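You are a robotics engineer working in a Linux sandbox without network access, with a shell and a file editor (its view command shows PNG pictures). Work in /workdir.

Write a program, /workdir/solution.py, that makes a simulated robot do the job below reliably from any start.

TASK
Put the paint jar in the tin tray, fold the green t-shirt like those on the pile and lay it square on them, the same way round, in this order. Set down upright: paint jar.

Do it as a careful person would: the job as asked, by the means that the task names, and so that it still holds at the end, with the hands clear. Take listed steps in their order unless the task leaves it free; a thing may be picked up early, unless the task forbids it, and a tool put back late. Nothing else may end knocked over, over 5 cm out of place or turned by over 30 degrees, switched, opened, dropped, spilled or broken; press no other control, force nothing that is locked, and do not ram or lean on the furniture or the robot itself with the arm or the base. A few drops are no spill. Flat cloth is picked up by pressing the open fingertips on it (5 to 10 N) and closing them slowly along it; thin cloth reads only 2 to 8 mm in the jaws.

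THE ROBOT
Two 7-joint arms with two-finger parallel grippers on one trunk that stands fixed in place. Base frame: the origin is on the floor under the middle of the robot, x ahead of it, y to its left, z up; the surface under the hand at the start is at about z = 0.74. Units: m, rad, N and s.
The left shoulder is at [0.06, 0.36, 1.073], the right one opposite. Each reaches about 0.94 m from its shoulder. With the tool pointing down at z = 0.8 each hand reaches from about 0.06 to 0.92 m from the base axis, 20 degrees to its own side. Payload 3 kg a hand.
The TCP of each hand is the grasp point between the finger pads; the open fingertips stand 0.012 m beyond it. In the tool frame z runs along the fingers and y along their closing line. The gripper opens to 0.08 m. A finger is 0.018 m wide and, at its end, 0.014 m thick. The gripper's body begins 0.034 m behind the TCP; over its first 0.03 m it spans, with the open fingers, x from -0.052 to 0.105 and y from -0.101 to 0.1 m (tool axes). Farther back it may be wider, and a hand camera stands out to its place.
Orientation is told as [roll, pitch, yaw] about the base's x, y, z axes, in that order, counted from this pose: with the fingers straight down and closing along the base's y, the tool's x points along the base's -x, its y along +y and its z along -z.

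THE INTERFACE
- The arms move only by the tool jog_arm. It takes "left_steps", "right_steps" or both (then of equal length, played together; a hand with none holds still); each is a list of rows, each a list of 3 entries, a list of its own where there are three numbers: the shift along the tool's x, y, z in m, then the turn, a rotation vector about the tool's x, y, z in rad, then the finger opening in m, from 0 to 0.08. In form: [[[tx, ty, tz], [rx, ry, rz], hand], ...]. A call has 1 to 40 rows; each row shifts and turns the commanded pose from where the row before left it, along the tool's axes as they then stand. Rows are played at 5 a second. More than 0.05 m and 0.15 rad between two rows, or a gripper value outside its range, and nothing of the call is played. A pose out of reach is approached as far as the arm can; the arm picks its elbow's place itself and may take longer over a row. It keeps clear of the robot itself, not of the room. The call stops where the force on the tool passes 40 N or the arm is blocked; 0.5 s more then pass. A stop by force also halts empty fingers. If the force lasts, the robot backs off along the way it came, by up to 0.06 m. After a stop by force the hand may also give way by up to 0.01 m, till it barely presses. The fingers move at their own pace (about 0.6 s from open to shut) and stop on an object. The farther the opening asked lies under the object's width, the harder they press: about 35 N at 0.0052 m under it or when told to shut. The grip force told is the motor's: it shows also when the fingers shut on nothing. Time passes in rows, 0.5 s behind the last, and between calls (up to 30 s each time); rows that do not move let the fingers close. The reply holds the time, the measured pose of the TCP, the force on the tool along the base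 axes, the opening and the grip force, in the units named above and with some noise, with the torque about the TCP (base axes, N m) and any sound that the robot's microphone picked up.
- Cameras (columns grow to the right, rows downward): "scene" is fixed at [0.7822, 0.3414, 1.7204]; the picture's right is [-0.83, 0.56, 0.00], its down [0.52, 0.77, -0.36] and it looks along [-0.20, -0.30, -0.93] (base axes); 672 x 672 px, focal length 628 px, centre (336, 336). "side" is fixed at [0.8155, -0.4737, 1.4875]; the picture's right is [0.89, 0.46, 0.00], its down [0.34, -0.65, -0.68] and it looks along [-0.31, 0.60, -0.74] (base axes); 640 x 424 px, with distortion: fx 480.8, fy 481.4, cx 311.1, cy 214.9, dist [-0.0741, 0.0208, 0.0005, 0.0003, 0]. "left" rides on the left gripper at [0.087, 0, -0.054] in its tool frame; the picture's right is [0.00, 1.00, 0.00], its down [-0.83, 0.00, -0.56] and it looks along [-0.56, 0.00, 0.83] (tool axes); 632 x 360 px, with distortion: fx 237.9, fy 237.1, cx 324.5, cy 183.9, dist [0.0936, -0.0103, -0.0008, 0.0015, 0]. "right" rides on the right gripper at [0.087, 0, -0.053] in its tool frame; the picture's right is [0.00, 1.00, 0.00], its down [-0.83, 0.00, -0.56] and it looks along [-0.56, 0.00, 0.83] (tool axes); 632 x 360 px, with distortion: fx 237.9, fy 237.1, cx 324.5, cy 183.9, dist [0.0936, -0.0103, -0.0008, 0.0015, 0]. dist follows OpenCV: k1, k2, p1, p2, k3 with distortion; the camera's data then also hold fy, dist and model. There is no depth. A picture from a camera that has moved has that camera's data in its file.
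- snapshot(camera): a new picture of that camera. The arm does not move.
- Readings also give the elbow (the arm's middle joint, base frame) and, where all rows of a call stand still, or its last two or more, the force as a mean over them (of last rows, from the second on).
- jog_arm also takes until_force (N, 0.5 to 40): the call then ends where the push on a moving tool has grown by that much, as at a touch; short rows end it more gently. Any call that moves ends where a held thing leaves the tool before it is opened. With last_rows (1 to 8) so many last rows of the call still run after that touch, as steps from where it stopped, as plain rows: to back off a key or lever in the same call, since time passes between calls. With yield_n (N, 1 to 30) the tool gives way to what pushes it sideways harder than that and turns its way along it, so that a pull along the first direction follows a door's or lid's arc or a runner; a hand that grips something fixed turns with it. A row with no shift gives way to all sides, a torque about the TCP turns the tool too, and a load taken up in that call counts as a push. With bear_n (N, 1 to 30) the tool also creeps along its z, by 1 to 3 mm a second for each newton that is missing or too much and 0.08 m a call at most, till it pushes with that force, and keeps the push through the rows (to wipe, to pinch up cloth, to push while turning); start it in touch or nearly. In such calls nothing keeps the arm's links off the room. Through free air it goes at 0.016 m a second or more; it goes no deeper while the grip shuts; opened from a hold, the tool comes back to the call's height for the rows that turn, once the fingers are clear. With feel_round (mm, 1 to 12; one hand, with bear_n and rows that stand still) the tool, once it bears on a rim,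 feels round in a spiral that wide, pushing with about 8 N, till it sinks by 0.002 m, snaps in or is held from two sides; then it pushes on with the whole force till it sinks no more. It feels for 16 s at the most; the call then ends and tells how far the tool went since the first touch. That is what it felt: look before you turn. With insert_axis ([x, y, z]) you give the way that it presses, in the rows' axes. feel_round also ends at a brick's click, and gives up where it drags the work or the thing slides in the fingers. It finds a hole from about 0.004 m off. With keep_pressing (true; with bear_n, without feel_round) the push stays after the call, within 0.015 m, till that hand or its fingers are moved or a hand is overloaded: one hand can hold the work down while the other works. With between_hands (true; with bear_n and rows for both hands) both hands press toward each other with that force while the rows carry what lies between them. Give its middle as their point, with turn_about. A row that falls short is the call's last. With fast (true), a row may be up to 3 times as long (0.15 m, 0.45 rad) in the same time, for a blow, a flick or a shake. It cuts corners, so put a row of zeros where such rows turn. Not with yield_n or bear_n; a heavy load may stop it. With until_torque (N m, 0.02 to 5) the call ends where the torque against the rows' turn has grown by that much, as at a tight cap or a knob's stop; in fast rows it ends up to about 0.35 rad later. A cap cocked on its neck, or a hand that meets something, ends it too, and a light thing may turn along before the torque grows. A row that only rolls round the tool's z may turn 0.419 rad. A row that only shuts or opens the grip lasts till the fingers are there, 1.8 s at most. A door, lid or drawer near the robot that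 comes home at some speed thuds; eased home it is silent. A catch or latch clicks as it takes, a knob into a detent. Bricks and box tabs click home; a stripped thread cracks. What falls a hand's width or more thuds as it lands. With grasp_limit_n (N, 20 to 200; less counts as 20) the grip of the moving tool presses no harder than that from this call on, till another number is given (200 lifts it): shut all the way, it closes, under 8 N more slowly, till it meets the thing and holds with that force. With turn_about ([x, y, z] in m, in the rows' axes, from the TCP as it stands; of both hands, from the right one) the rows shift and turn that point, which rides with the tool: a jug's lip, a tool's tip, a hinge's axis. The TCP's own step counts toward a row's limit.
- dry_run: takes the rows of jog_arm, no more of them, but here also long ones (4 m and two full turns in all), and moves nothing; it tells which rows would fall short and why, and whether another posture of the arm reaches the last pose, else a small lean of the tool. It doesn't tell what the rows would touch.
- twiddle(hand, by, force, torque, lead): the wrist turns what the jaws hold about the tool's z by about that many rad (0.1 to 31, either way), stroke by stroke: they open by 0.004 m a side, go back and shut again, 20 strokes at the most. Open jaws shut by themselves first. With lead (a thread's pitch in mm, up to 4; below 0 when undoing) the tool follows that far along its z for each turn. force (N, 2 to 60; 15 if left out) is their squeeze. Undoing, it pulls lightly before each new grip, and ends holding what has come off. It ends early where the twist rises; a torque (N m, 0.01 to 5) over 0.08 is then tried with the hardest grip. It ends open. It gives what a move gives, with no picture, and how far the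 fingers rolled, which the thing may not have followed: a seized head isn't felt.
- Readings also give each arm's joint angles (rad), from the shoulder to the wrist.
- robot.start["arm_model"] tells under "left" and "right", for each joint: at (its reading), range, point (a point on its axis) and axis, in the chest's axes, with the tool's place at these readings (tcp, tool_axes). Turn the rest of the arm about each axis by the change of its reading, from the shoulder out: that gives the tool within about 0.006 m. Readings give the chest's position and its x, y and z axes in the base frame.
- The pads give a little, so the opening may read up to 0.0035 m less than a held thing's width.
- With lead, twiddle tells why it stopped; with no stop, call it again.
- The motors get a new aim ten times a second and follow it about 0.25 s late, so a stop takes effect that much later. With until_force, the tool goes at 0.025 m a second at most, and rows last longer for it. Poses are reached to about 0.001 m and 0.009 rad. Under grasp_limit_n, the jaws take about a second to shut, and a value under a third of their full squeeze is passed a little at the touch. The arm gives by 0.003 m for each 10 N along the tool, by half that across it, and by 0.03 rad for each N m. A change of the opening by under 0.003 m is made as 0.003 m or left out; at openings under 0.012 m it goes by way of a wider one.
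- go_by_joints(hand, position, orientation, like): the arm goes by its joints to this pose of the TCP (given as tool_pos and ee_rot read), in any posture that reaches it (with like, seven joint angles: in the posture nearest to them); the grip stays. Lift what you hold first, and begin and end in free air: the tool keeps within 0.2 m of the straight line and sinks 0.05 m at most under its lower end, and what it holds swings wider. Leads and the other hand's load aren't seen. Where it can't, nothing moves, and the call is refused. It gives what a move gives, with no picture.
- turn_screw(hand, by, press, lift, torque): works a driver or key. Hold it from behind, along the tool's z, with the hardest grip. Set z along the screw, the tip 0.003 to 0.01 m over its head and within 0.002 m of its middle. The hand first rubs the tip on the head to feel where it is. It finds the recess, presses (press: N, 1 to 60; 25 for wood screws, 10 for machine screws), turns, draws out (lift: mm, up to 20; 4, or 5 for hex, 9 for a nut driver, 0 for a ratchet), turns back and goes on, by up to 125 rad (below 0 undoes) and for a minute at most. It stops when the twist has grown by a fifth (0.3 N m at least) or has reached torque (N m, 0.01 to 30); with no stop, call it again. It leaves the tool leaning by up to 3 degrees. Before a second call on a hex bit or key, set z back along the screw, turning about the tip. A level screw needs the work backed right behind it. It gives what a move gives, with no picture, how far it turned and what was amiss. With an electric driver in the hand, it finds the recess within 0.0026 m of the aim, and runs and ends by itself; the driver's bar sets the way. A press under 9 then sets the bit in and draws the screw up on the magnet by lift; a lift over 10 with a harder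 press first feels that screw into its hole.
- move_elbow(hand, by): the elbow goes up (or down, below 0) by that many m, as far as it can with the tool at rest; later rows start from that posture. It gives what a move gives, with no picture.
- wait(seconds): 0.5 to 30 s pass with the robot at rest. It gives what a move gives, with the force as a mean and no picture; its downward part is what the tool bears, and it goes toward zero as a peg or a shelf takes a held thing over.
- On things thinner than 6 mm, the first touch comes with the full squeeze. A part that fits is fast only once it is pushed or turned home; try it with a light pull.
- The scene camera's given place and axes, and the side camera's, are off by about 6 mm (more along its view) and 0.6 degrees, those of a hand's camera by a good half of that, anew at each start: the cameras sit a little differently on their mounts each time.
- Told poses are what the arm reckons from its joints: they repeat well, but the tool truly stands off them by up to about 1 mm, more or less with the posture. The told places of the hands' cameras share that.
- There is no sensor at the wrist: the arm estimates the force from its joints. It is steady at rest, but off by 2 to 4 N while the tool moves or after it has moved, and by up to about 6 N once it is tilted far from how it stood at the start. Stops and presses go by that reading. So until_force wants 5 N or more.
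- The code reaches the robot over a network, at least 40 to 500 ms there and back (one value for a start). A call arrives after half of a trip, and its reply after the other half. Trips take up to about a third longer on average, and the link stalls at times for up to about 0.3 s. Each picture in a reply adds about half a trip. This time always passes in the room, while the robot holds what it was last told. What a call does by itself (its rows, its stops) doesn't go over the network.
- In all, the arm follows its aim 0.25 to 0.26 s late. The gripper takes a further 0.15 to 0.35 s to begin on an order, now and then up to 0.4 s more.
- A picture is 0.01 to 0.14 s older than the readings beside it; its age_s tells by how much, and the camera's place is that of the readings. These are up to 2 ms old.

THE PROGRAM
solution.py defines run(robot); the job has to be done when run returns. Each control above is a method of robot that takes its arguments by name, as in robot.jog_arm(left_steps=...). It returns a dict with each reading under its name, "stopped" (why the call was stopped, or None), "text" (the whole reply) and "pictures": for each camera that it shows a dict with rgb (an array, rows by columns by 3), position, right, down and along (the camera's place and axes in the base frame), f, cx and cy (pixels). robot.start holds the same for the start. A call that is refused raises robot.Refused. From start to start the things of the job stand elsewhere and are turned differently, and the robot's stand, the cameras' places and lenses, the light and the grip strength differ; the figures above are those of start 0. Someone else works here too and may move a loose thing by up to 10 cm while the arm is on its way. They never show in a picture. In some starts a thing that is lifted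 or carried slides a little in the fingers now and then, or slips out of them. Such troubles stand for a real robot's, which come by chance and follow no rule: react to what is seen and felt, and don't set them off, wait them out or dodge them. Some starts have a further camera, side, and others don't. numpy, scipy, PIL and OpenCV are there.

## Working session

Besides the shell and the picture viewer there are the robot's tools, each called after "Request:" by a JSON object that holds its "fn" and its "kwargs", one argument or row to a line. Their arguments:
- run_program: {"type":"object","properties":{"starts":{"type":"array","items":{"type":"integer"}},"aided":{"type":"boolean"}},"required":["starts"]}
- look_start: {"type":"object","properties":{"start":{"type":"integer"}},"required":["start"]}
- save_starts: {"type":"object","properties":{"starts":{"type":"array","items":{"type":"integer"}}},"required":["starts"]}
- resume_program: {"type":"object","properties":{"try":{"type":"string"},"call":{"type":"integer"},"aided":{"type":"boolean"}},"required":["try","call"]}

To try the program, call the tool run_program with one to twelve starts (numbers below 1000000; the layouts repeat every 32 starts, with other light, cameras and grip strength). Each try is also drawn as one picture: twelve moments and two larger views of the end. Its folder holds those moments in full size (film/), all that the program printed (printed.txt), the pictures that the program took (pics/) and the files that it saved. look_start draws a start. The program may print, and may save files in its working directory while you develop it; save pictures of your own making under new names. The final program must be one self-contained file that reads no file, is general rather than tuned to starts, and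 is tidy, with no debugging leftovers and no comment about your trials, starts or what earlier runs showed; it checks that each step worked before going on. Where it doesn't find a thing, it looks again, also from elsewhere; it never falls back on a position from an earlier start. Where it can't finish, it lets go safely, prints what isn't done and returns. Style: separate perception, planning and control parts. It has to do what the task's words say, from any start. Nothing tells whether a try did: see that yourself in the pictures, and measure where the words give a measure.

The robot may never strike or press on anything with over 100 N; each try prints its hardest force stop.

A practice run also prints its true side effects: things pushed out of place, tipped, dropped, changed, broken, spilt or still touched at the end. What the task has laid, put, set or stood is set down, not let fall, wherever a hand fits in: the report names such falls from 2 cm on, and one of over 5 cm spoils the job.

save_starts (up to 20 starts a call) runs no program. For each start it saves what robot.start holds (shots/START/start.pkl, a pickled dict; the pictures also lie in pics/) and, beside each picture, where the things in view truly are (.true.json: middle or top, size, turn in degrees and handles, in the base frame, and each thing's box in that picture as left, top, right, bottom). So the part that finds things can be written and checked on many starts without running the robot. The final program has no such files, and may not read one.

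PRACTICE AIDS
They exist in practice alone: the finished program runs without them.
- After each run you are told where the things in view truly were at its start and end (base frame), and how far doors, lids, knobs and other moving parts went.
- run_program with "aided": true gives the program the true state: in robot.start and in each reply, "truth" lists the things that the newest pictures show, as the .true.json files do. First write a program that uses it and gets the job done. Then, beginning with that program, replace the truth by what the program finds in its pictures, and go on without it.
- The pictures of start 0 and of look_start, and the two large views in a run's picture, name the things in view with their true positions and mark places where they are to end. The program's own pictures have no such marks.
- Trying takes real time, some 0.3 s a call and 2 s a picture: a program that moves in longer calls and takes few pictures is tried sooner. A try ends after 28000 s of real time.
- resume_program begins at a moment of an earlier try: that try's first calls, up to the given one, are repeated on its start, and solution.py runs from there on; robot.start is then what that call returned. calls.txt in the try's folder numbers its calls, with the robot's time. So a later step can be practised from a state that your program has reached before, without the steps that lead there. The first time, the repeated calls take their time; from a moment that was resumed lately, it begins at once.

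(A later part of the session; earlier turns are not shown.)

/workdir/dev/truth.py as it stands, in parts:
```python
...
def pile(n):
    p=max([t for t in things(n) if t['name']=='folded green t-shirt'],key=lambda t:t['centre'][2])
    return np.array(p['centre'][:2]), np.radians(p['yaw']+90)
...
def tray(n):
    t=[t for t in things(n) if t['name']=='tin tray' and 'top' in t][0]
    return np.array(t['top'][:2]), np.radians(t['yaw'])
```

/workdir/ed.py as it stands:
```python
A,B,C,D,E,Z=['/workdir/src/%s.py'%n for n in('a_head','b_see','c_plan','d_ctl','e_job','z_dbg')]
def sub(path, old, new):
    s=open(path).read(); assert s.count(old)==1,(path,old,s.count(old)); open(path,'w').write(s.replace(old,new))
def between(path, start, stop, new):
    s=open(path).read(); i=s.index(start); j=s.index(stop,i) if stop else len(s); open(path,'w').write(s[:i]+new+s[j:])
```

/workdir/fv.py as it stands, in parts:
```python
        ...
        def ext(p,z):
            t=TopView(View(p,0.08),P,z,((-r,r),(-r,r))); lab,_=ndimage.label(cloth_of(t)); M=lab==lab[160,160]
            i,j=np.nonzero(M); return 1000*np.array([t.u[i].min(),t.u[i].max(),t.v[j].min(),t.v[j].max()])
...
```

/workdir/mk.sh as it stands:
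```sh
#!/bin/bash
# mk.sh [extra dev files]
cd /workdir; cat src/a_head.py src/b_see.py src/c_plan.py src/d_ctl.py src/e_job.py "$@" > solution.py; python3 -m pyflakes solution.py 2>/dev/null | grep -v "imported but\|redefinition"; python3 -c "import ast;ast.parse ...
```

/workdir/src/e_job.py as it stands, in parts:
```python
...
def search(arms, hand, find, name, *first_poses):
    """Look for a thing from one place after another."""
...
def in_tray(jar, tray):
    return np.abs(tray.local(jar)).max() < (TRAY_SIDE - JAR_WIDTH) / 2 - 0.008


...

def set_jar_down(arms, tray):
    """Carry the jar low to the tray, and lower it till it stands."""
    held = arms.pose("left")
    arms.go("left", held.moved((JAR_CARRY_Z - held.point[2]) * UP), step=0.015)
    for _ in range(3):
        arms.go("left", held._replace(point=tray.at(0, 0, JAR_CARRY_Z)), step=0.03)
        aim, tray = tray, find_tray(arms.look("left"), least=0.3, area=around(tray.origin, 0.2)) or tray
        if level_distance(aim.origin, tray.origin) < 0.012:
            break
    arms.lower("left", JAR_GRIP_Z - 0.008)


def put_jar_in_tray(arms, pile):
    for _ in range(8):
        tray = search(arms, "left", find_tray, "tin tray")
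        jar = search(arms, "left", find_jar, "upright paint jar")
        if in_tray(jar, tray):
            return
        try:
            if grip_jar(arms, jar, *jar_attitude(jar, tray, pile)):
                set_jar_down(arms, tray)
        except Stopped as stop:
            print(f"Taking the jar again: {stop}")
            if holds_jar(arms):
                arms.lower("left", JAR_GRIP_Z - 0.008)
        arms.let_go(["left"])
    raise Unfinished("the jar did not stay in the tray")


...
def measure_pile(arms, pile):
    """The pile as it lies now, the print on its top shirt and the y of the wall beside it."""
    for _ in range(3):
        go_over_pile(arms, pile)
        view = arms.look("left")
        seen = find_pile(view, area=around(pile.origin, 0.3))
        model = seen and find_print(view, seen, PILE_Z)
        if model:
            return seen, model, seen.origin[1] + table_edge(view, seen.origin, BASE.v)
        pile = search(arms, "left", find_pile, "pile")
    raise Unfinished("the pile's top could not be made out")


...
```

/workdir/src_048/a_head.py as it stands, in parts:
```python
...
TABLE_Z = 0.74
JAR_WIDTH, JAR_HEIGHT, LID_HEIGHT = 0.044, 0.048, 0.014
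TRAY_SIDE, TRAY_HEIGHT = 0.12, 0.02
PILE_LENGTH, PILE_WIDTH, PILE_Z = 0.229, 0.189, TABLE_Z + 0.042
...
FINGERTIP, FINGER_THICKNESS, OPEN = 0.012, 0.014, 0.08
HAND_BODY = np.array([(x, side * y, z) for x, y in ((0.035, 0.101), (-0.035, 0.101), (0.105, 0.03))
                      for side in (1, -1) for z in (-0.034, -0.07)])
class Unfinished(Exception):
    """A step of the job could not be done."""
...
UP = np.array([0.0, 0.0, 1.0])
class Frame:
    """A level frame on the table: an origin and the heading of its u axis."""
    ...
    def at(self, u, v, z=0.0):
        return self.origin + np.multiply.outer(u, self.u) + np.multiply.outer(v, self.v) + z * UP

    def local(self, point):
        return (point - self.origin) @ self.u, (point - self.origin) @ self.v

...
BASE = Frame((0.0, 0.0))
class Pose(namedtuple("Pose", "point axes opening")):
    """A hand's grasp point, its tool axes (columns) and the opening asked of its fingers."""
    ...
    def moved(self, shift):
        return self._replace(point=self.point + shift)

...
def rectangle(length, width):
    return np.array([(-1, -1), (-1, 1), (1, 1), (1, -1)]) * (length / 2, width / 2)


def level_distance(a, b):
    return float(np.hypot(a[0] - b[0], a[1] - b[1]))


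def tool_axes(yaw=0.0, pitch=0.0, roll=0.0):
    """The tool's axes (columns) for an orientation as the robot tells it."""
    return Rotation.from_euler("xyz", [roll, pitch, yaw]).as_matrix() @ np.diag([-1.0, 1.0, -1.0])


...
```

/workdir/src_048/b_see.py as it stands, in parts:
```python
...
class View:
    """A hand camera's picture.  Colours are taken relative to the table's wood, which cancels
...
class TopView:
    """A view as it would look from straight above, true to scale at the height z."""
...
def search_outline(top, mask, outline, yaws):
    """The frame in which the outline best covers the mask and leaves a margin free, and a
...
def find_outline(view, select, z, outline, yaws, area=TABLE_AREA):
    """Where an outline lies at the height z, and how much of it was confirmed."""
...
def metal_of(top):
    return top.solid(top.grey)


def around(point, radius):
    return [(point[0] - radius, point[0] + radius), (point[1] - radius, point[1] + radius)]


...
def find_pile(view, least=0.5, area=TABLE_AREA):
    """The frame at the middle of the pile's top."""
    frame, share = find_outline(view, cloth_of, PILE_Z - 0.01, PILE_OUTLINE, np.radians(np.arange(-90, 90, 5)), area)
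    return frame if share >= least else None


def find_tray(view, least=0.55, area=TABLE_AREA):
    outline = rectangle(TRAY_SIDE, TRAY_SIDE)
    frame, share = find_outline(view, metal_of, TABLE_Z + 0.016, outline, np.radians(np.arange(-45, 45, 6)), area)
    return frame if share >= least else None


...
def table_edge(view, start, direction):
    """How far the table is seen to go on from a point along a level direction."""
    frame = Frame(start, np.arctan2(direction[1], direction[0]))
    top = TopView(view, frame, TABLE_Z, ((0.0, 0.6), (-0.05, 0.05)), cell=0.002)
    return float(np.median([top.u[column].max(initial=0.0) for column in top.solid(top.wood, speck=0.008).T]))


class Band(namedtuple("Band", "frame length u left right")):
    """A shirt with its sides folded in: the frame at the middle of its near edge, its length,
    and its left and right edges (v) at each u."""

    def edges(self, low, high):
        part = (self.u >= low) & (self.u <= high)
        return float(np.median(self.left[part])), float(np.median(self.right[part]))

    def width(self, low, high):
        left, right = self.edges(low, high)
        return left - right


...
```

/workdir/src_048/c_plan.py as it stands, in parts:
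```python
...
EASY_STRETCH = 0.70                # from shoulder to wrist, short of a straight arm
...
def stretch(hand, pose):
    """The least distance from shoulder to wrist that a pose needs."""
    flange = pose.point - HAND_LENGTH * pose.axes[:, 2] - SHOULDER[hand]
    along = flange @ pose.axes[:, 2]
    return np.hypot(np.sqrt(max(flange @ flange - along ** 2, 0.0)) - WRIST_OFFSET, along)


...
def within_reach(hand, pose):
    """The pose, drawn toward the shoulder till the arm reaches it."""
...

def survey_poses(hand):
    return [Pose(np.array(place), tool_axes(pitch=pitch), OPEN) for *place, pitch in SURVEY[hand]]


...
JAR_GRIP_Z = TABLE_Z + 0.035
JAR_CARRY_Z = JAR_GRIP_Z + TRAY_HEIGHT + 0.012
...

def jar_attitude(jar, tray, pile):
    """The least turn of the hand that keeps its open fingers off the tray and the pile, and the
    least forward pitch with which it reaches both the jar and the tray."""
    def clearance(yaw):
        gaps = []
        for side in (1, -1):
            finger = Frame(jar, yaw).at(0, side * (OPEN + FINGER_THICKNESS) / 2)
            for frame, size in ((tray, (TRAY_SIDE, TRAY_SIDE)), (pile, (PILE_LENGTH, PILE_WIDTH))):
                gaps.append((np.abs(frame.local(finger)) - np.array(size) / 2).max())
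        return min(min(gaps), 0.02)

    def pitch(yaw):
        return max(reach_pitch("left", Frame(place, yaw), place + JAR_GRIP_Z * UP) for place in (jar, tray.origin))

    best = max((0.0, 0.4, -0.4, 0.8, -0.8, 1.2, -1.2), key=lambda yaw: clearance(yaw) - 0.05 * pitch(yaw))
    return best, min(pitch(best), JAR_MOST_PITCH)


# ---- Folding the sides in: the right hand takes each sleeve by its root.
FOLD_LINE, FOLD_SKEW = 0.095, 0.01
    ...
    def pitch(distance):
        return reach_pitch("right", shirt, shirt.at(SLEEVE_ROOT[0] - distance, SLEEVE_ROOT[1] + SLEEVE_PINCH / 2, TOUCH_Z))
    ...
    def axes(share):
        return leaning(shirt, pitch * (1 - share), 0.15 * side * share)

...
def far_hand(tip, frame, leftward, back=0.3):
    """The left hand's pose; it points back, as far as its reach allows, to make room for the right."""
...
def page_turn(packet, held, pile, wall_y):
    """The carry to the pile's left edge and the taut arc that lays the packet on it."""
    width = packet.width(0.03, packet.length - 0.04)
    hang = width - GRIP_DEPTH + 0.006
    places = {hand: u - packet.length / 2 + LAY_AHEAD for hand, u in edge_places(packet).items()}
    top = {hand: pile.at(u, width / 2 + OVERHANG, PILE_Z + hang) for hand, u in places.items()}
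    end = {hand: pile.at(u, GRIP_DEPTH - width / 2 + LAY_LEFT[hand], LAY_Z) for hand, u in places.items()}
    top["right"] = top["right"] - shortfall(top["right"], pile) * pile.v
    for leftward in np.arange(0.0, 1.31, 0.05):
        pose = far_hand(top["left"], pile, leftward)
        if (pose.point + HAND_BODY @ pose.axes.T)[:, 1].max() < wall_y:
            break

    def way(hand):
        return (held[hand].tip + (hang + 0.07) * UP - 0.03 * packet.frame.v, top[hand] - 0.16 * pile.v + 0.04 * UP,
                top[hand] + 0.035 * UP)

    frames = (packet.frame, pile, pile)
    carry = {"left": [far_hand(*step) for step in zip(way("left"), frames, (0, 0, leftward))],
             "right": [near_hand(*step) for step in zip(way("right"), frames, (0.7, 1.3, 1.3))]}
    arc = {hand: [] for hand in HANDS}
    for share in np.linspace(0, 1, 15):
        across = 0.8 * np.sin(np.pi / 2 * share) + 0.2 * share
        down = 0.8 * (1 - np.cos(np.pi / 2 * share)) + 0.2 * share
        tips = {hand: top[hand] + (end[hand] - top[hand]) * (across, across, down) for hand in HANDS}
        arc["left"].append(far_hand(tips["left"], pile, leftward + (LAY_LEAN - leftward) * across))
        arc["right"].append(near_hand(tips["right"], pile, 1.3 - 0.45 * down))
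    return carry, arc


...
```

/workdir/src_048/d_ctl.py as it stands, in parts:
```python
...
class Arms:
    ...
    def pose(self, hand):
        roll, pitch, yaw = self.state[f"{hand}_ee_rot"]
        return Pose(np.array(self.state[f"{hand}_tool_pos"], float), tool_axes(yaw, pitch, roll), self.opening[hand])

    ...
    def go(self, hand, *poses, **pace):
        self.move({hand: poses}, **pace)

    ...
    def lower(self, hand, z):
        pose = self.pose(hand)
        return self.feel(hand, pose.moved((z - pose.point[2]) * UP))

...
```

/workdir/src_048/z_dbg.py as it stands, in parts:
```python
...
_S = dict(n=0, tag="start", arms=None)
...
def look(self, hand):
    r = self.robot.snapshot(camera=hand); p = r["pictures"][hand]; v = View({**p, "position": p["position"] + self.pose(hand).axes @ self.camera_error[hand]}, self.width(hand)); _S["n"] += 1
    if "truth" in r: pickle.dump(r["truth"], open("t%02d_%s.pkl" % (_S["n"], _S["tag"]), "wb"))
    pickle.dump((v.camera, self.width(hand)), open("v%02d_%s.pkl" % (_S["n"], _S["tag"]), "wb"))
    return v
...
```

View /workdir/tmp/a.png

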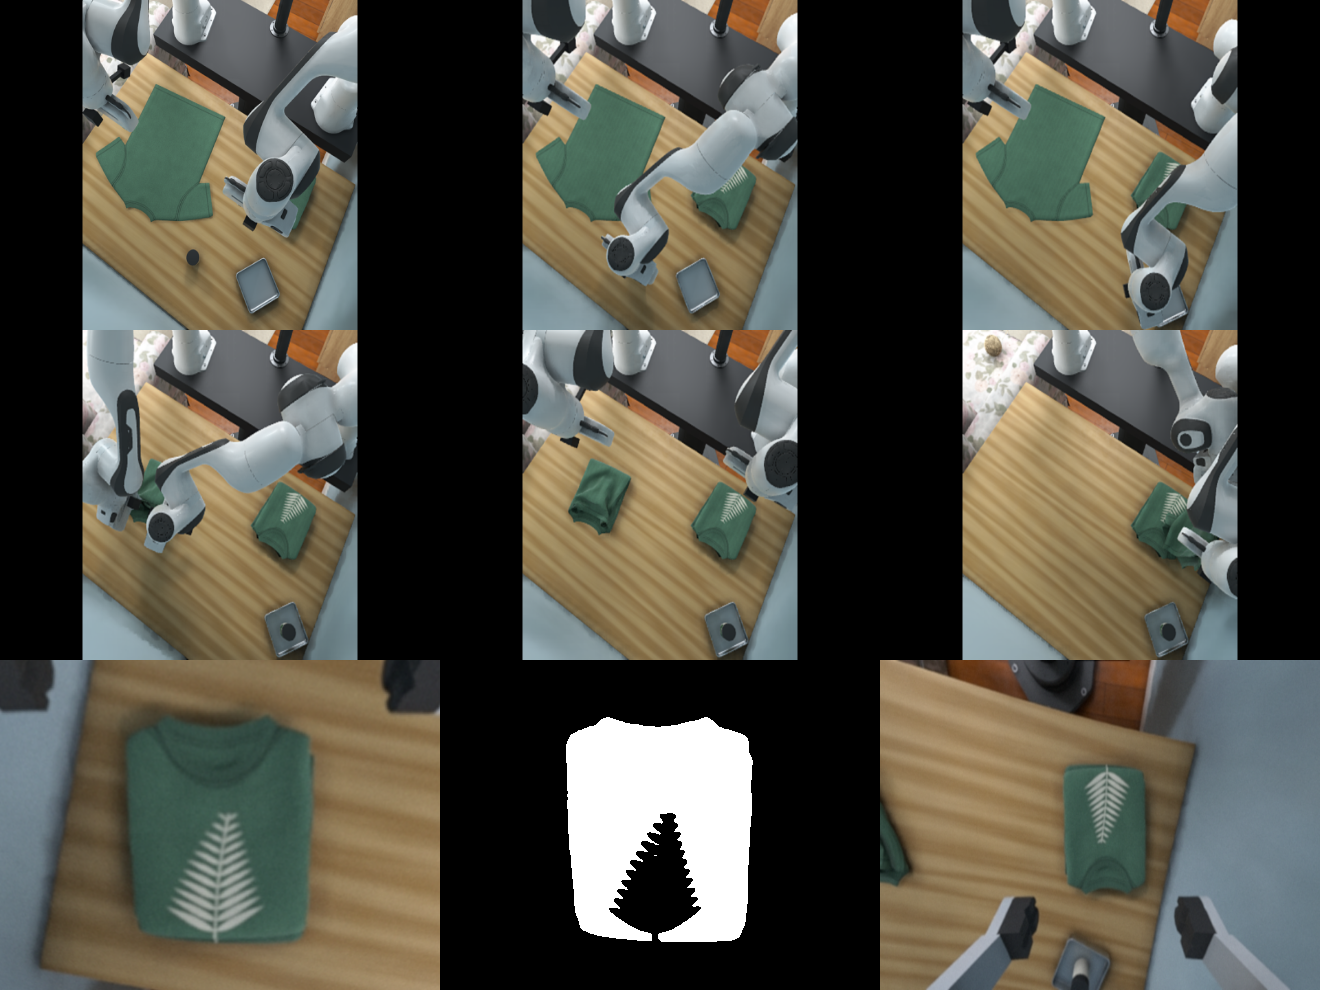

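```bash
cd /workdir; cat > /tmp/v.py <<'EOF'
import sys, cv2, json, glob, numpy as np
from PIL import Image
exec(open('src/a_head.py').read()+open('src/b_see.py').read()+open('src/c_plan.py').read())
def load(j):
    p={k:(np.array(v) if isinstance(v,list) else v) for k,v in json.load(open(j)).items()}
    p['rgb']=np.array(Image.open(j[:-4]+'png').convert('RGB')); return p
for d in sorted(glob.glob('runs/0[45][089]_start3??')):
    js=sorted(glob.glob(d+'/pics/*_left.json')); P=[json.load(open(j))['position'] for j in js]
    v=View(load(js[1]),0.08); t=find_tray(v); pile=find_pile(v)
    w=[p.origin[1]+table_edge(v,p.origin,BASE.v) for p in (t,pile)]
    over=[j for j,p in zip(js[1:],P[1:]) if abs(p[2]-1.132)<0.012]
    w2=pile.origin[1]+table_edge(View(load(over[2]),0.08),pile.origin,BASE.v)
    car=[j for j,p in zip(js,P) if 0.84<p[2]<0.865 and p[1]>0.2 and abs(p[1]-t.origin[1])<0.09]
    out=[]
    for j in car:
        f,sh=find_outline(View(load(j),0.043),metal_of,TABLE_Z+0.016,rectangle(TRAY_SIDE,TRAY_SIDE),np.radians(np.arange(-45,45,6)),around(t.origin,0.2))
        out.append(f and "%.0fmm/%.2f"%(1000*level_distance(f.origin,t.origin),sh))
    print(d[-3:],"wall %.3f %.3f %.3f tray y %.3f"%(*w,w2,t.origin[1]),*out)
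EOF
python3 /tmp/v.py; cat dev/wall_probe.py | head -30; cat runs/042*/printed.txt | head -20
```

```text
320 wall 0.540 0.540 0.540 tray y 0.362 3mm/0.56
321 wall 0.471 0.546 0.544 tray y 0.257 7mm/0.49
322 wall 0.541 0.542 0.542 tray y 0.365 1mm/0.58
323 wall 0.543 0.543 0.545 tray y 0.381 11mm/0.46
324 wall 0.638 0.638 0.638 tray y 0.482 1mm/0.57
325 wall 0.543 0.546 0.546 tray y 0.377 2mm/0.59
326 wall 0.545 0.547 0.547 tray y 0.351 2mm/0.58
327 wall 0.541 0.538 0.540 tray y 0.365 3mm/0.55
328 wall 0.545 0.545 0.545 tray y 0.351 5mm/0.59
329 wall 0.590 0.588 0.590 tray y 0.408 2mm/0.58
330 wall 0.589 0.591 0.593 tray y 0.397 3mm/0.56
331 wall 0.474 0.534 0.536 tray y 0.346 2mm/0.57
332 wall 0.475 0.543 0.545 tray y 0.314 4mm/0.60
333 wall 0.545 0.544 0.544 tray y 0.379 3mm/0.58
334 wall 0.552 0.551 0.551 tray y 0.380 5mm/0.61
335 wall 0.474 0.540 0.542 tray y 0.338 2mm/0.59
336 wall 0.540 0.541 0.541 tray y 0.320 4mm/0.61
337 wall 0.542 0.539 0.541 tray y 0.338 0mm/0.59
338 wall 0.587 0.587 0.587 tray y 0.307 6mm/0.57
339 wall 0.543 0.546 0.546 tray y 0.371 3mm/0.58
340 wall 0.474 0.540 0.540 tray y 0.342 1mm/0.57
341 wall 0.474 0.538 0.538 tray y 0.302 5mm/0.59
342 wall 0.529 0.533 0.533 tray y 0.369 5mm/0.60
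343 wall 0.470 0.538 0.538 tray y 0.324 2mm/0.57
344 wall 0.507 0.544 0.544 tray y 0.365 6mm/0.59
345 wall 0.541 0.542 0.542 tray y 0.325 2mm/0.58
346 wall 0.542 0.541 0.541 tray y 0.354 9mm/0.45
347 wall 0.472 0.636 0.638 tray y 0.386 3mm/0.58
348 wall 0.538 0.536 0.538 tray y 0.386 3mm/0.59
349 wall 0.537 0.538 0.538 tray y 0.338 1mm/0.57
350 wall 0.473 0.539 0.537 tray y 0.337 5mm/0.57
351 wall 0.542 0.543 0.543 tray y 0.352 None
import sys; sys.path.insert(0,'dev')
import pickle, numpy as np, cv2, truth as T
from base import *
res=0.004; out={}
for n in range(32):
    s=pickle.load(open(f'shots/{n}/start.pkl','rb')); p,_=T.pile(n); r=[]
    for k in ('scene','side','left','right'):
        if k not in s['pictures']: continue
        im=ortho(s['pictures'][k],0.74,p[0]-0.1,p[0]+0.4,0.3,0.8,res).astype(float)+3
        wood=((im[...,0]-im[...,2])/(im[...,0]+im[...,2])>0.13)
        seen=im.sum(-1)>12
        ys=np.arange(0.8,0.3,-res)
        f=wood.sum(0); ok=np.where(f>15)[0]
        r.append((k,round(float(ys[ok[0]]),3) if len(ok) else None))
    e=np.median([v for k,v in r if v and v>p[1]+0.12]); out[n]=round(float(e),3)
    print(n,r,'edge-pile %.3f'%(e-p[1]))
open('dev/laydata.py','a').write('EDGES = %r\n'%out)
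! fold_side 13.9 gap 0.002 stopped in row 9 (right hand): the force on the tool passed its limit 
Traceback (most recent call last):
  File "solution.py", line 1144, in run
    for side in (-1, 1): fold_side(arms, shirt, side, (0.035, 0.08)[k], 0.15)
                         ~~~~~~~~~^^^^^^^^^^^^^^^^^^^^^^^^^^^^^^^^^^^^^^^^^^^
  File "solution.py", line 1103, in g
    try: r = f(*a, **k)
             ~^^^^^^^^^
  File "solution.py", line 886, in fold_side
    if arms.pinch({"right": pinch}, force):
       ~~~~~~~~~~^^^^^^^^^^^^^^^^^^^^^^^^^
  File "solution.py", line 767, in pinch
    force = self.press(pinches, force)
  File "solution.py", line 761, in press
    self.bear({hand: [self.pose(hand)] * 9 for hand in hands}, reading)
    ~~~~~~~~~^^^^^^^^^^^^^^^^^^^^^^^^^^^^^^^^^^^^^^^^^^^^^^^^^^^^^^^^^^
```

```bash
cd /workdir; cat > dev/t.py <<'EOF'
STAGES = False
def bring_in_reach(arms): raise Unfinished("jar test over")
_set = set_jar_down
def set_jar_down(arms, tray, *more):
    held = arms.pose("left")
    arms.go("left", held.moved((JAR_CARRY_Z - held.point[2]) * UP), step=0.015)
    _S["tag"] = "hover"
    for r in (0.045, 0.075):
        for a in np.arange(8) * np.pi / 4:
            arms.go("left", within_reach("left", held._replace(point=tray.origin + (r * np.cos(a), r * np.sin(a), JAR_CARRY_Z))), step=0.03)
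            arms.look("left")
            pickle.dump((arms.pose("left").point, arms.pose("left").axes, tray.origin, tray.yaw), open("h%02d.pkl" % _S["n"], "wb"))
    arms.go("left", held._replace(point=tray.at(0, 0, JAR_CARRY_Z))); arms.lower("left", JAR_GRIP_Z - 0.008)
EOF
./mk.sh src/z_dbg.py dev/t.py
```

```text
(no output)
```

Request:
{"fn": "run_program", "kwargs": {
  "starts": [336,338],
  "aided": true
}}

```text
start 336: the program ran to its end; ended at 59 s after 51 calls; force stops 0; side effects: none; picture: runs/051_start336/film.png
truly, at the start (base frame, m): paint jar middle [0.647, 0.151, 0.764], turned 70.0 degrees; tin tray top [0.722, 0.322, 0.744], turned -54.0 degrees; green t-shirt middle [0.64, -0.186, 0.742], its own corners (two of the hem, then the upper outer ends) [[0.406, -0.349, 0.742], [0.412, -0.016, 0.742], [0.759, 0.064, 0.743], [0.75, -0.441, 0.743]], the middle of its top edge [0.843, -0.19, 0.742], 100% lying open; folded green t-shirt middle [0.472, 0.367, 0.771], turned -88.0 degrees; folded green t-shirt middle [0.472, 0.359, 0.75], turned -90.0 degrees; tin tray middle [0.722, 0.322, 0.75], turned -54.0 degrees
truly, at the end (base frame, m): paint jar middle [0.725, 0.321, 0.768], turned 70.0 degrees; tin tray top [0.722, 0.322, 0.744], turned -54.0 degrees; green t-shirt middle [0.64, -0.186, 0.742], its own corners (two of the hem, then the upper outer ends) [[0.406, -0.349, 0.742], [0.412, -0.016, 0.742], [0.759, 0.064, 0.743], [0.75, -0.441, 0.743]], the middle of its top edge [0.843, -0.19, 0.742], 100% lying open; folded green t-shirt middle [0.472, 0.367, 0.771], turned -88.0 degrees; folded green t-shirt middle [0.472, 0.359, 0.75], turned -90.0 degrees
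Not done: the shirt folded and on the pile (jar test over).
[0. 0. 0.] [0. 0. 0.]

start 338: the program ran to its end; ended at 54 s after 51 calls; force stops 0; side effects: none; picture: runs/051_start338/film.png
truly, at the start (base frame, m): paint jar middle [0.766, 0.198, 0.764], turned 83.0 degrees; tin tray top [0.766, 0.307, 0.744], turned -100.0 degrees; green t-shirt middle [0.646, -0.152, 0.742], its own corners (two of the hem, then the upper outer ends) [[0.417, -0.323, 0.742], [0.412, 0.01, 0.742], [0.757, 0.102, 0.743], [0.765, -0.402, 0.743]], the middle of its top edge [0.849, -0.149, 0.742], 100% lying open; folded green t-shirt middle [0.539, 0.298, 0.771], turned -90.0 degrees; folded green t-shirt middle [0.538, 0.289, 0.75], turned -93.0 degrees; tin tray middle [0.766, 0.307, 0.75], turned -100.0 degrees
truly, at the end (base frame, m): paint jar middle [0.763, 0.306, 0.768], turned 82.0 degrees; tin tray top [0.766, 0.307, 0.744], turned -100.0 degrees; green t-shirt middle [0.646, -0.152, 0.742], its own corners (two of the hem, then the upper outer ends) [[0.417, -0.323, 0.742], [0.412, 0.01, 0.742], [0.757, 0.102, 0.743], [0.765, -0.402, 0.743]], the middle of its top edge [0.849, -0.149, 0.742], 100% lying open; folded green t-shirt middle [0.539, 0.298, 0.771], turned -90.0 degrees; folded green t-shirt middle [0.538, 0.289, 0.75], turned -93.0 degrees
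Not done: the shirt folded and on the pile (jar test over).
[0. 0. 0.] [0. 0. 0.]
```

```bash
cd /workdir; cat > th2.py <<'EOF'
import sys, cv2, pickle, glob, numpy as np
exec(open('src/a_head.py').read()+open('src/b_see.py').read()+open('src/c_plan.py').read())
ims=[]
for d in sorted(glob.glob('runs/051_*')):
    for h in sorted(glob.glob(d+'/h*.pkl')):
        pt,ax,o,yaw=pickle.load(open(h,'rb')); cam,w=pickle.load(open(glob.glob(d+'/v%s_*'%h[-6:-4])[0],'rb'))
        v=View(cam,w)
        f,sh=find_outline(v,metal_of,TABLE_Z+0.016,rectangle(TRAY_SIDE,TRAY_SIDE),np.radians(np.arange(-45,45,6)),around(pt,0.2))
        top=TopView(v,BASE,TABLE_Z+0.016,around(pt,0.2),cell=0.004); _,sc=search_outline(top,metal_of(top),rectangle(TRAY_SIDE,TRAY_SIDE),np.radians(np.arange(-45,45,6)))
        print(d[-3:],'%4.0f %4.0f'%tuple(1000*(o-pt)[:2]),'sc %.2f'%sc,f and "%.0fmm/%.2f"%(1000*level_distance(f.origin,o),sh),end=' | ' if len(ims)%2==0 else '\n')
        im=cam['rgb'][...,::-1].copy(); im[int(cam['cy']+0.24*cam['f'])]=(0,0,255); ims.append(cv2.resize(im,(316,180)))
ims=ims[8:16]
cv2.imwrite('tmp/a.png',np.vstack([np.hstack(ims[i:i+4]) for i in (0,4)]))
EOF
python3 th2.py
```

```text
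336  -46    2 sc 0.67 1mm/0.59 | 336  -31  -32 sc 0.67 3mm/0.57
336    0  -45 sc 0.61 4mm/0.59 | 336   31  -33 sc 0.42 None
336   45    1 sc 0.34 None | 336   32   31 sc 0.47 4mm/0.46
336   -0   45 sc 0.62 4mm/0.56 | 336  -32   32 sc 0.67 2mm/0.55
336  -75    0 sc 0.49 2mm/0.49 | 336  -53  -52 sc 0.53 1mm/0.47
336   -0  -77 sc 0.55 5mm/0.47 | 336   53  -53 sc 0.31 None
336   76    0 sc 0.15 None | 336   53   53 sc 0.29 None
336   -0   76 sc 0.48 4mm/0.31 | 336  -53   52 sc 0.50 1mm/0.41
338  -45    1 sc 0.66 6mm/0.57 | 338  -32  -33 sc 0.64 5mm/0.52
338   -1  -45 sc 0.63 6mm/0.48 | 338   33  -31 sc 0.63 6mm/0.60
338   44   -1 sc 0.51 6mm/0.50 | 338   32   31 sc 0.35 None
338   -0   46 sc 0.36 None | 338  -32   32 sc 0.50 6mm/0.48
338  -74   -0 sc 0.55 7mm/0.38 | 338  -54  -53 sc 0.55 6mm/0.54
338    0  -75 sc 0.54 6mm/0.53 | 338   53  -54 sc 0.51 13mm/0.33
338   75    0 sc 0.39 None | 338   54   52 sc 0.21 None
338   -1   75 sc 0.21 None | 338  -53   54 sc 0.40 None
```

View /workdir/tmp/a.png

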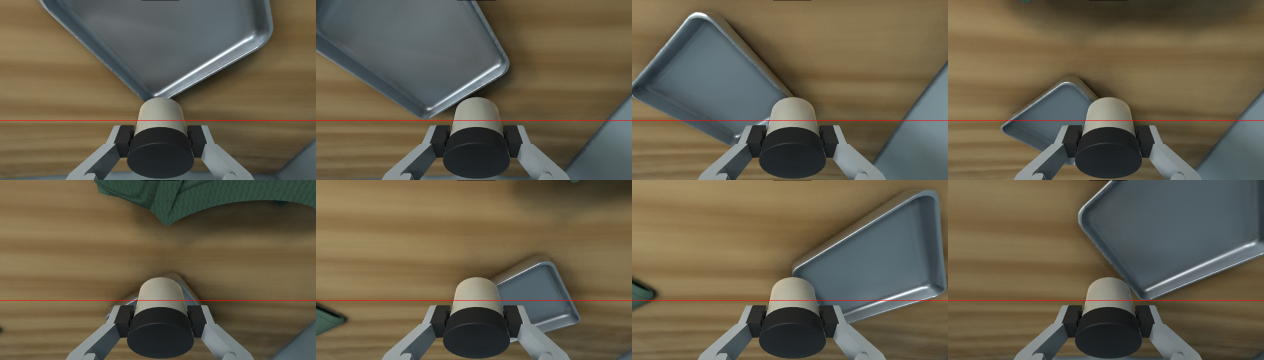

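```bash
cd /workdir; cat > /tmp/e6.py <<'EOF'
exec(open('/workdir/ed.py').read())
sub(C, "def survey_poses(", '''def wall_gap(pose, wall_y):
    """The room between a hand's body and the wall on the left."""
    return wall_y - (pose.point + HAND_BODY @ pose.axes.T)[:, 1].max()


def survey_poses(''')
sub(C, '''        pose = far_hand(top["left"], pile, leftward)
        if (pose.point + HAND_BODY @ pose.axes.T)[:, 1].max() < wall_y:
''', '''        if wall_gap(far_hand(top["left"], pile, leftward), wall_y) > 0:
''')
between(C, "def jar_attitude(", "    def pitch(yaw):", '''def jar_attitude(jar, tray, pile, wall_y):
    """The least turn of the hand that keeps it off the tray, the pile and the wall, and the
    least forward pitch with which it reaches both the jar and the tray."""
    def clearance(yaw):
        gaps = [wall_gap(Pose(place, tool_axes(yaw), OPEN), wall_y) for place in (jar, tray.origin)]
        for side in (1, -1):
            finger = Frame(jar, yaw).at(0, side * (OPEN + FINGER_THICKNESS) / 2)
            for frame, size in ((tray, (TRAY_SIDE, TRAY_SIDE)), (pile, (PILE_LENGTH, PILE_WIDTH))):
                gaps.append((np.abs(frame.local(finger)) - np.array(size) / 2).max())
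        return min(min(gaps), 0.02)

''')
sub(C, "# ---- Folding the sides in", '''def jar_landing(held, tray, wall_y):
    """The pose over the tray's middle or else the first one, on the way back to where the jar
    was taken, that is in reach and clear of the wall and of the tray's rim."""
    back = held.point - tray.origin
    for way in np.arange(0.0, 0.2, 0.004):
        pose = held._replace(point=Frame(tray.origin, np.arctan2(back[1], back[0])).at(way, 0, JAR_CARRY_Z))
        on_rim = abs(np.abs(tray.local(pose.point)).max() - TRAY_SIDE / 2) < JAR_WIDTH / 2 + 0.01
        if not on_rim and stretch("left", pose) < EASY_STRETCH + 0.01 and wall_gap(pose, wall_y) > 0.004:
            break
    return pose


# ---- Folding the sides in''')
sub(B, "class Band(", '''def find_wall(view, pile):
    """The y of the wall, which stands at the table's left edge."""
    return pile.origin[1] + table_edge(view, pile.origin, BASE.v)


def find_pile_and_wall(view):
    pile = find_pile(view)
    return pile and (pile, find_wall(view, pile))


class Band(''')
sub(E, "seen.origin[1] + table_edge(view, seen.origin, BASE.v)", "find_wall(view, seen)")
sub(E, "(TRAY_SIDE - JAR_WIDTH) / 2 - 0.008", "(TRAY_SIDE - JAR_WIDTH) / 2 - 0.004")
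between(E, "def set_jar_down(", "def put_jar_in_tray(", '''def tray_under_hand(arms, tray):
    """Where the tray is now; the hand rises for a second look if the jar hides it."""
    def look():
        return find_tray(arms.look("left"), least=0.3, area=around(tray.origin, 0.2))

    seen = look()
    if seen is None:
        arms.go("left", arms.pose("left").moved(0.08 * UP), step=0.02)
        seen = look()
    return seen or tray


def set_jar_down(arms, tray, wall_y):
    """Carry the jar low to the tray, follow that if it has been moved, and lower the jar till it stands."""
    held = arms.pose("left")
    arms.go("left", held.moved((JAR_CARRY_Z - held.point[2]) * UP), step=0.015)
    for _ in range(3):
        arms.go("left", jar_landing(held, tray, wall_y), step=0.03)
        aim, tray = tray, tray_under_hand(arms, tray)
        if level_distance(aim.origin, tray.origin) < 0.012:
            break
    arms.lower("left", JAR_GRIP_Z - 0.008)


''')
sub(E, "def put_jar_in_tray(arms, pile):", "def put_jar_in_tray(arms, pile, wall_y):")
sub(E, "jar_attitude(jar, tray, pile)", "jar_attitude(jar, tray, pile, wall_y)")
sub(E, "                set_jar_down(arms, tray)", "                set_jar_down(arms, tray, wall_y)")
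sub(E, '''        pile = search(arms, "left", find_pile, "pile")
        put_jar_in_tray(arms, pile)
''', '''        pile, wall_y = search(arms, "left", find_pile_and_wall, "pile")
        put_jar_in_tray(arms, pile, wall_y)
''')
sub(E, '''        put_jar_in_tray(arms, pile)
    except''', '''        put_jar_in_tray(arms, pile, wall_y)
    except''')
EOF
python3 /tmp/e6.py
cat > dev/t.py <<'EOF'
STAGES = False
def bring_in_reach(arms): raise Unfinished("jar test over")
_set = set_jar_down
def set_jar_down(arms, tray, wall_y):
    held = arms.pose("left"); out = []
    arms.go("left", held.moved((JAR_CARRY_Z - held.point[2]) * UP), step=0.015)
    _S["tag"] = "hover"
    for r in (0.05, 0.075, 0.1):
        for a in np.radians([90, 135, 180, 225, 270]):
            off = np.array([r * np.cos(a), r * np.sin(a), 0]); off[0] = max(off[0], -0.075 if tray.origin[0] > 0.75 else -0.1)
            fake = Frame(tray.origin + off, tray.yaw)
            arms.go("left", jar_landing(held, fake, wall_y), step=0.03)
            got = tray_under_hand(arms, fake)
            out.append("%d%s" % (1000 * level_distance(got.origin, tray.origin), "^" * int(arms.pose("left").point[2] > 0.85)))
    print(*out)
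    arms.go("left", held._replace(point=tray.at(0, 0, JAR_CARRY_Z)))
    _set_from(arms, held, Frame(tray.origin + (-0.06, -0.02, 0), tray.yaw), wall_y)
def _set_from(arms, held, tray, wall_y):
    for _ in range(3):
        arms.go("left", jar_landing(held, tray, wall_y), step=0.03)
        aim, tray = tray, tray_under_hand(arms, tray)
        if level_distance(aim.origin, tray.origin) < 0.012:
            break
    arms.lower("left", JAR_GRIP_Z - 0.008)
EOF
./mk.sh src/z_dbg.py dev/t.py
```

```text
(no output)
```

Request:
{"fn": "run_program", "kwargs": {
  "starts": [336,338,340],
  "aided": true
}}

```text
start 336: the program ran to its end; ended at 92 s after 77 calls; force stops 0; side effects: none; picture: runs/052_start336/film.png
truly, at the start (base frame, m): paint jar middle [0.647, 0.151, 0.764], turned 70.0 degrees; tin tray top [0.722, 0.322, 0.744], turned -54.0 degrees; green t-shirt middle [0.64, -0.186, 0.742], its own corners (two of the hem, then the upper outer ends) [[0.406, -0.349, 0.742], [0.412, -0.016, 0.742], [0.759, 0.064, 0.743], [0.75, -0.441, 0.743]], the middle of its top edge [0.843, -0.19, 0.742], 100% lying open; folded green t-shirt middle [0.472, 0.367, 0.771], turned -88.0 degrees; folded green t-shirt middle [0.472, 0.359, 0.75], turned -90.0 degrees; tin tray middle [0.722, 0.322, 0.75], turned -54.0 degrees
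truly, at the end (base frame, m): paint jar middle [0.722, 0.319, 0.768], turned 70.0 degrees; tin tray top [0.722, 0.322, 0.744], turned -54.0 degrees; green t-shirt middle [0.64, -0.186, 0.742], its own corners (two of the hem, then the upper outer ends) [[0.406, -0.349, 0.742], [0.412, -0.016, 0.742], [0.759, 0.064, 0.743], [0.75, -0.441, 0.743]], the middle of its top edge [0.843, -0.19, 0.742], 100% lying open; folded green t-shirt middle [0.472, 0.367, 0.771], turned -88.0 degrees; folded green t-shirt middle [0.472, 0.359, 0.75], turned -90.0 degrees
4 2^ 2^ 1^ 4 4 3^ 2^ 2^ 3 3^ 2^ 2^ 2^ 2^
Not done: the shirt folded and on the pile (jar test over).
[0. 0. 0.] [0. 0. 0.]

start 338: the program ran to its end; ended at 27 s after 18 calls; force stops 0; side effects: none; picture: runs/052_start338/film.png
truly, at the start (base frame, m): paint jar middle [0.766, 0.198, 0.764], turned 83.0 degrees; tin tray top [0.766, 0.307, 0.744], turned -100.0 degrees; green t-shirt middle [0.646, -0.152, 0.742], its own corners (two of the hem, then the upper outer ends) [[0.417, -0.323, 0.742], [0.412, 0.01, 0.742], [0.757, 0.102, 0.743], [0.765, -0.402, 0.743]], the middle of its top edge [0.849, -0.149, 0.742], 100% lying open; folded green t-shirt middle [0.539, 0.298, 0.771], turned -90.0 degrees; folded green t-shirt middle [0.538, 0.289, 0.75], turned -93.0 degrees; tin tray middle [0.766, 0.307, 0.75], turned -100.0 degrees
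truly, at the end (base frame, m): paint jar middle [0.76, 0.317, 0.768], turned 78.0 degrees; tin tray top [0.766, 0.307, 0.744], turned -100.0 degrees; green t-shirt middle [0.646, -0.152, 0.742], its own corners (two of the hem, then the upper outer ends) [[0.417, -0.323, 0.742], [0.412, 0.01, 0.742], [0.757, 0.102, 0.743], [0.765, -0.402, 0.743]], the middle of its top edge [0.849, -0.149, 0.742], 100% lying open; folded green t-shirt middle [0.539, 0.298, 0.771], turned -90.0 degrees; folded green t-shirt middle [0.538, 0.289, 0.75], turned -93.0 degrees
! hover 18.1 gap 0.001 stopped in row 6 (left hand): the held thing left the tool; the comman
Taking the jar again: stopped in row 6 (left hand): the held thing left the tool; the commanded pose is now the measured one
Not done: the shirt folded and on the pile (jar test over).
[0. 0. 0.] [0. 0. 0.]

start 340: the program ran to its end; ended at 80 s after 77 calls; force stops 0; side effects: none; picture: runs/052_start340/film.png
truly, at the start (base frame, m): paint jar middle [0.787, 0.154, 0.764], turned 171.0 degrees; tin tray top [0.82, 0.344, 0.744], turned -57.0 degrees; green t-shirt middle [0.605, -0.183, 0.742], its own corners (two of the hem, then the upper outer ends) [[0.38, -0.357, 0.742], [0.368, -0.024, 0.742], [0.711, 0.073, 0.743], [0.729, -0.431, 0.743]], the middle of its top edge [0.808, -0.176, 0.742], 100% lying open; folded green t-shirt middle [0.516, 0.228, 0.771], turned -81.0 degrees; folded green t-shirt middle [0.518, 0.226, 0.75], turned -83.0 degrees
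truly, at the end (base frame, m): paint jar middle [0.822, 0.342, 0.768], turned 171.0 degrees; tin tray top [0.82, 0.344, 0.744], turned -57.0 degrees; green t-shirt middle [0.605, -0.183, 0.742], its own corners (two of the hem, then the upper outer ends) [[0.38, -0.357, 0.742], [0.368, -0.024, 0.742], [0.711, 0.073, 0.743], [0.729, -0.431, 0.743]], the middle of its top edge [0.808, -0.176, 0.742], 100% lying open; folded green t-shirt middle [0.516, 0.228, 0.771], turned -81.0 degrees; folded green t-shirt middle [0.518, 0.226, 0.75], turned -83.0 degrees
1 0^ 0^ 1^ 2 1 1^ 0^ 1^ 0 1^ 1^ 0^ 1^ 2^
Not done: the shirt folded and on the pile (jar test over).
[0. 0. 0.] [0. 0. 0.]
```

```bash
cd /workdir; echo "STAGES = False" > dev/t.py; ./mk.sh; cp -r src src_053; sed -i 's/M=lab==lab\[160,160\]/M=lab==np.bincount(lab[lab>0]).argmax()/' fv.py; grep -c "pickle\|truth" solution.py; python3 fv.py 050 344
```

```text
0
   344 print off u   7 v   4 yaw   1 | beyond pile: near  -0 far  13 right  -1 left  13
```

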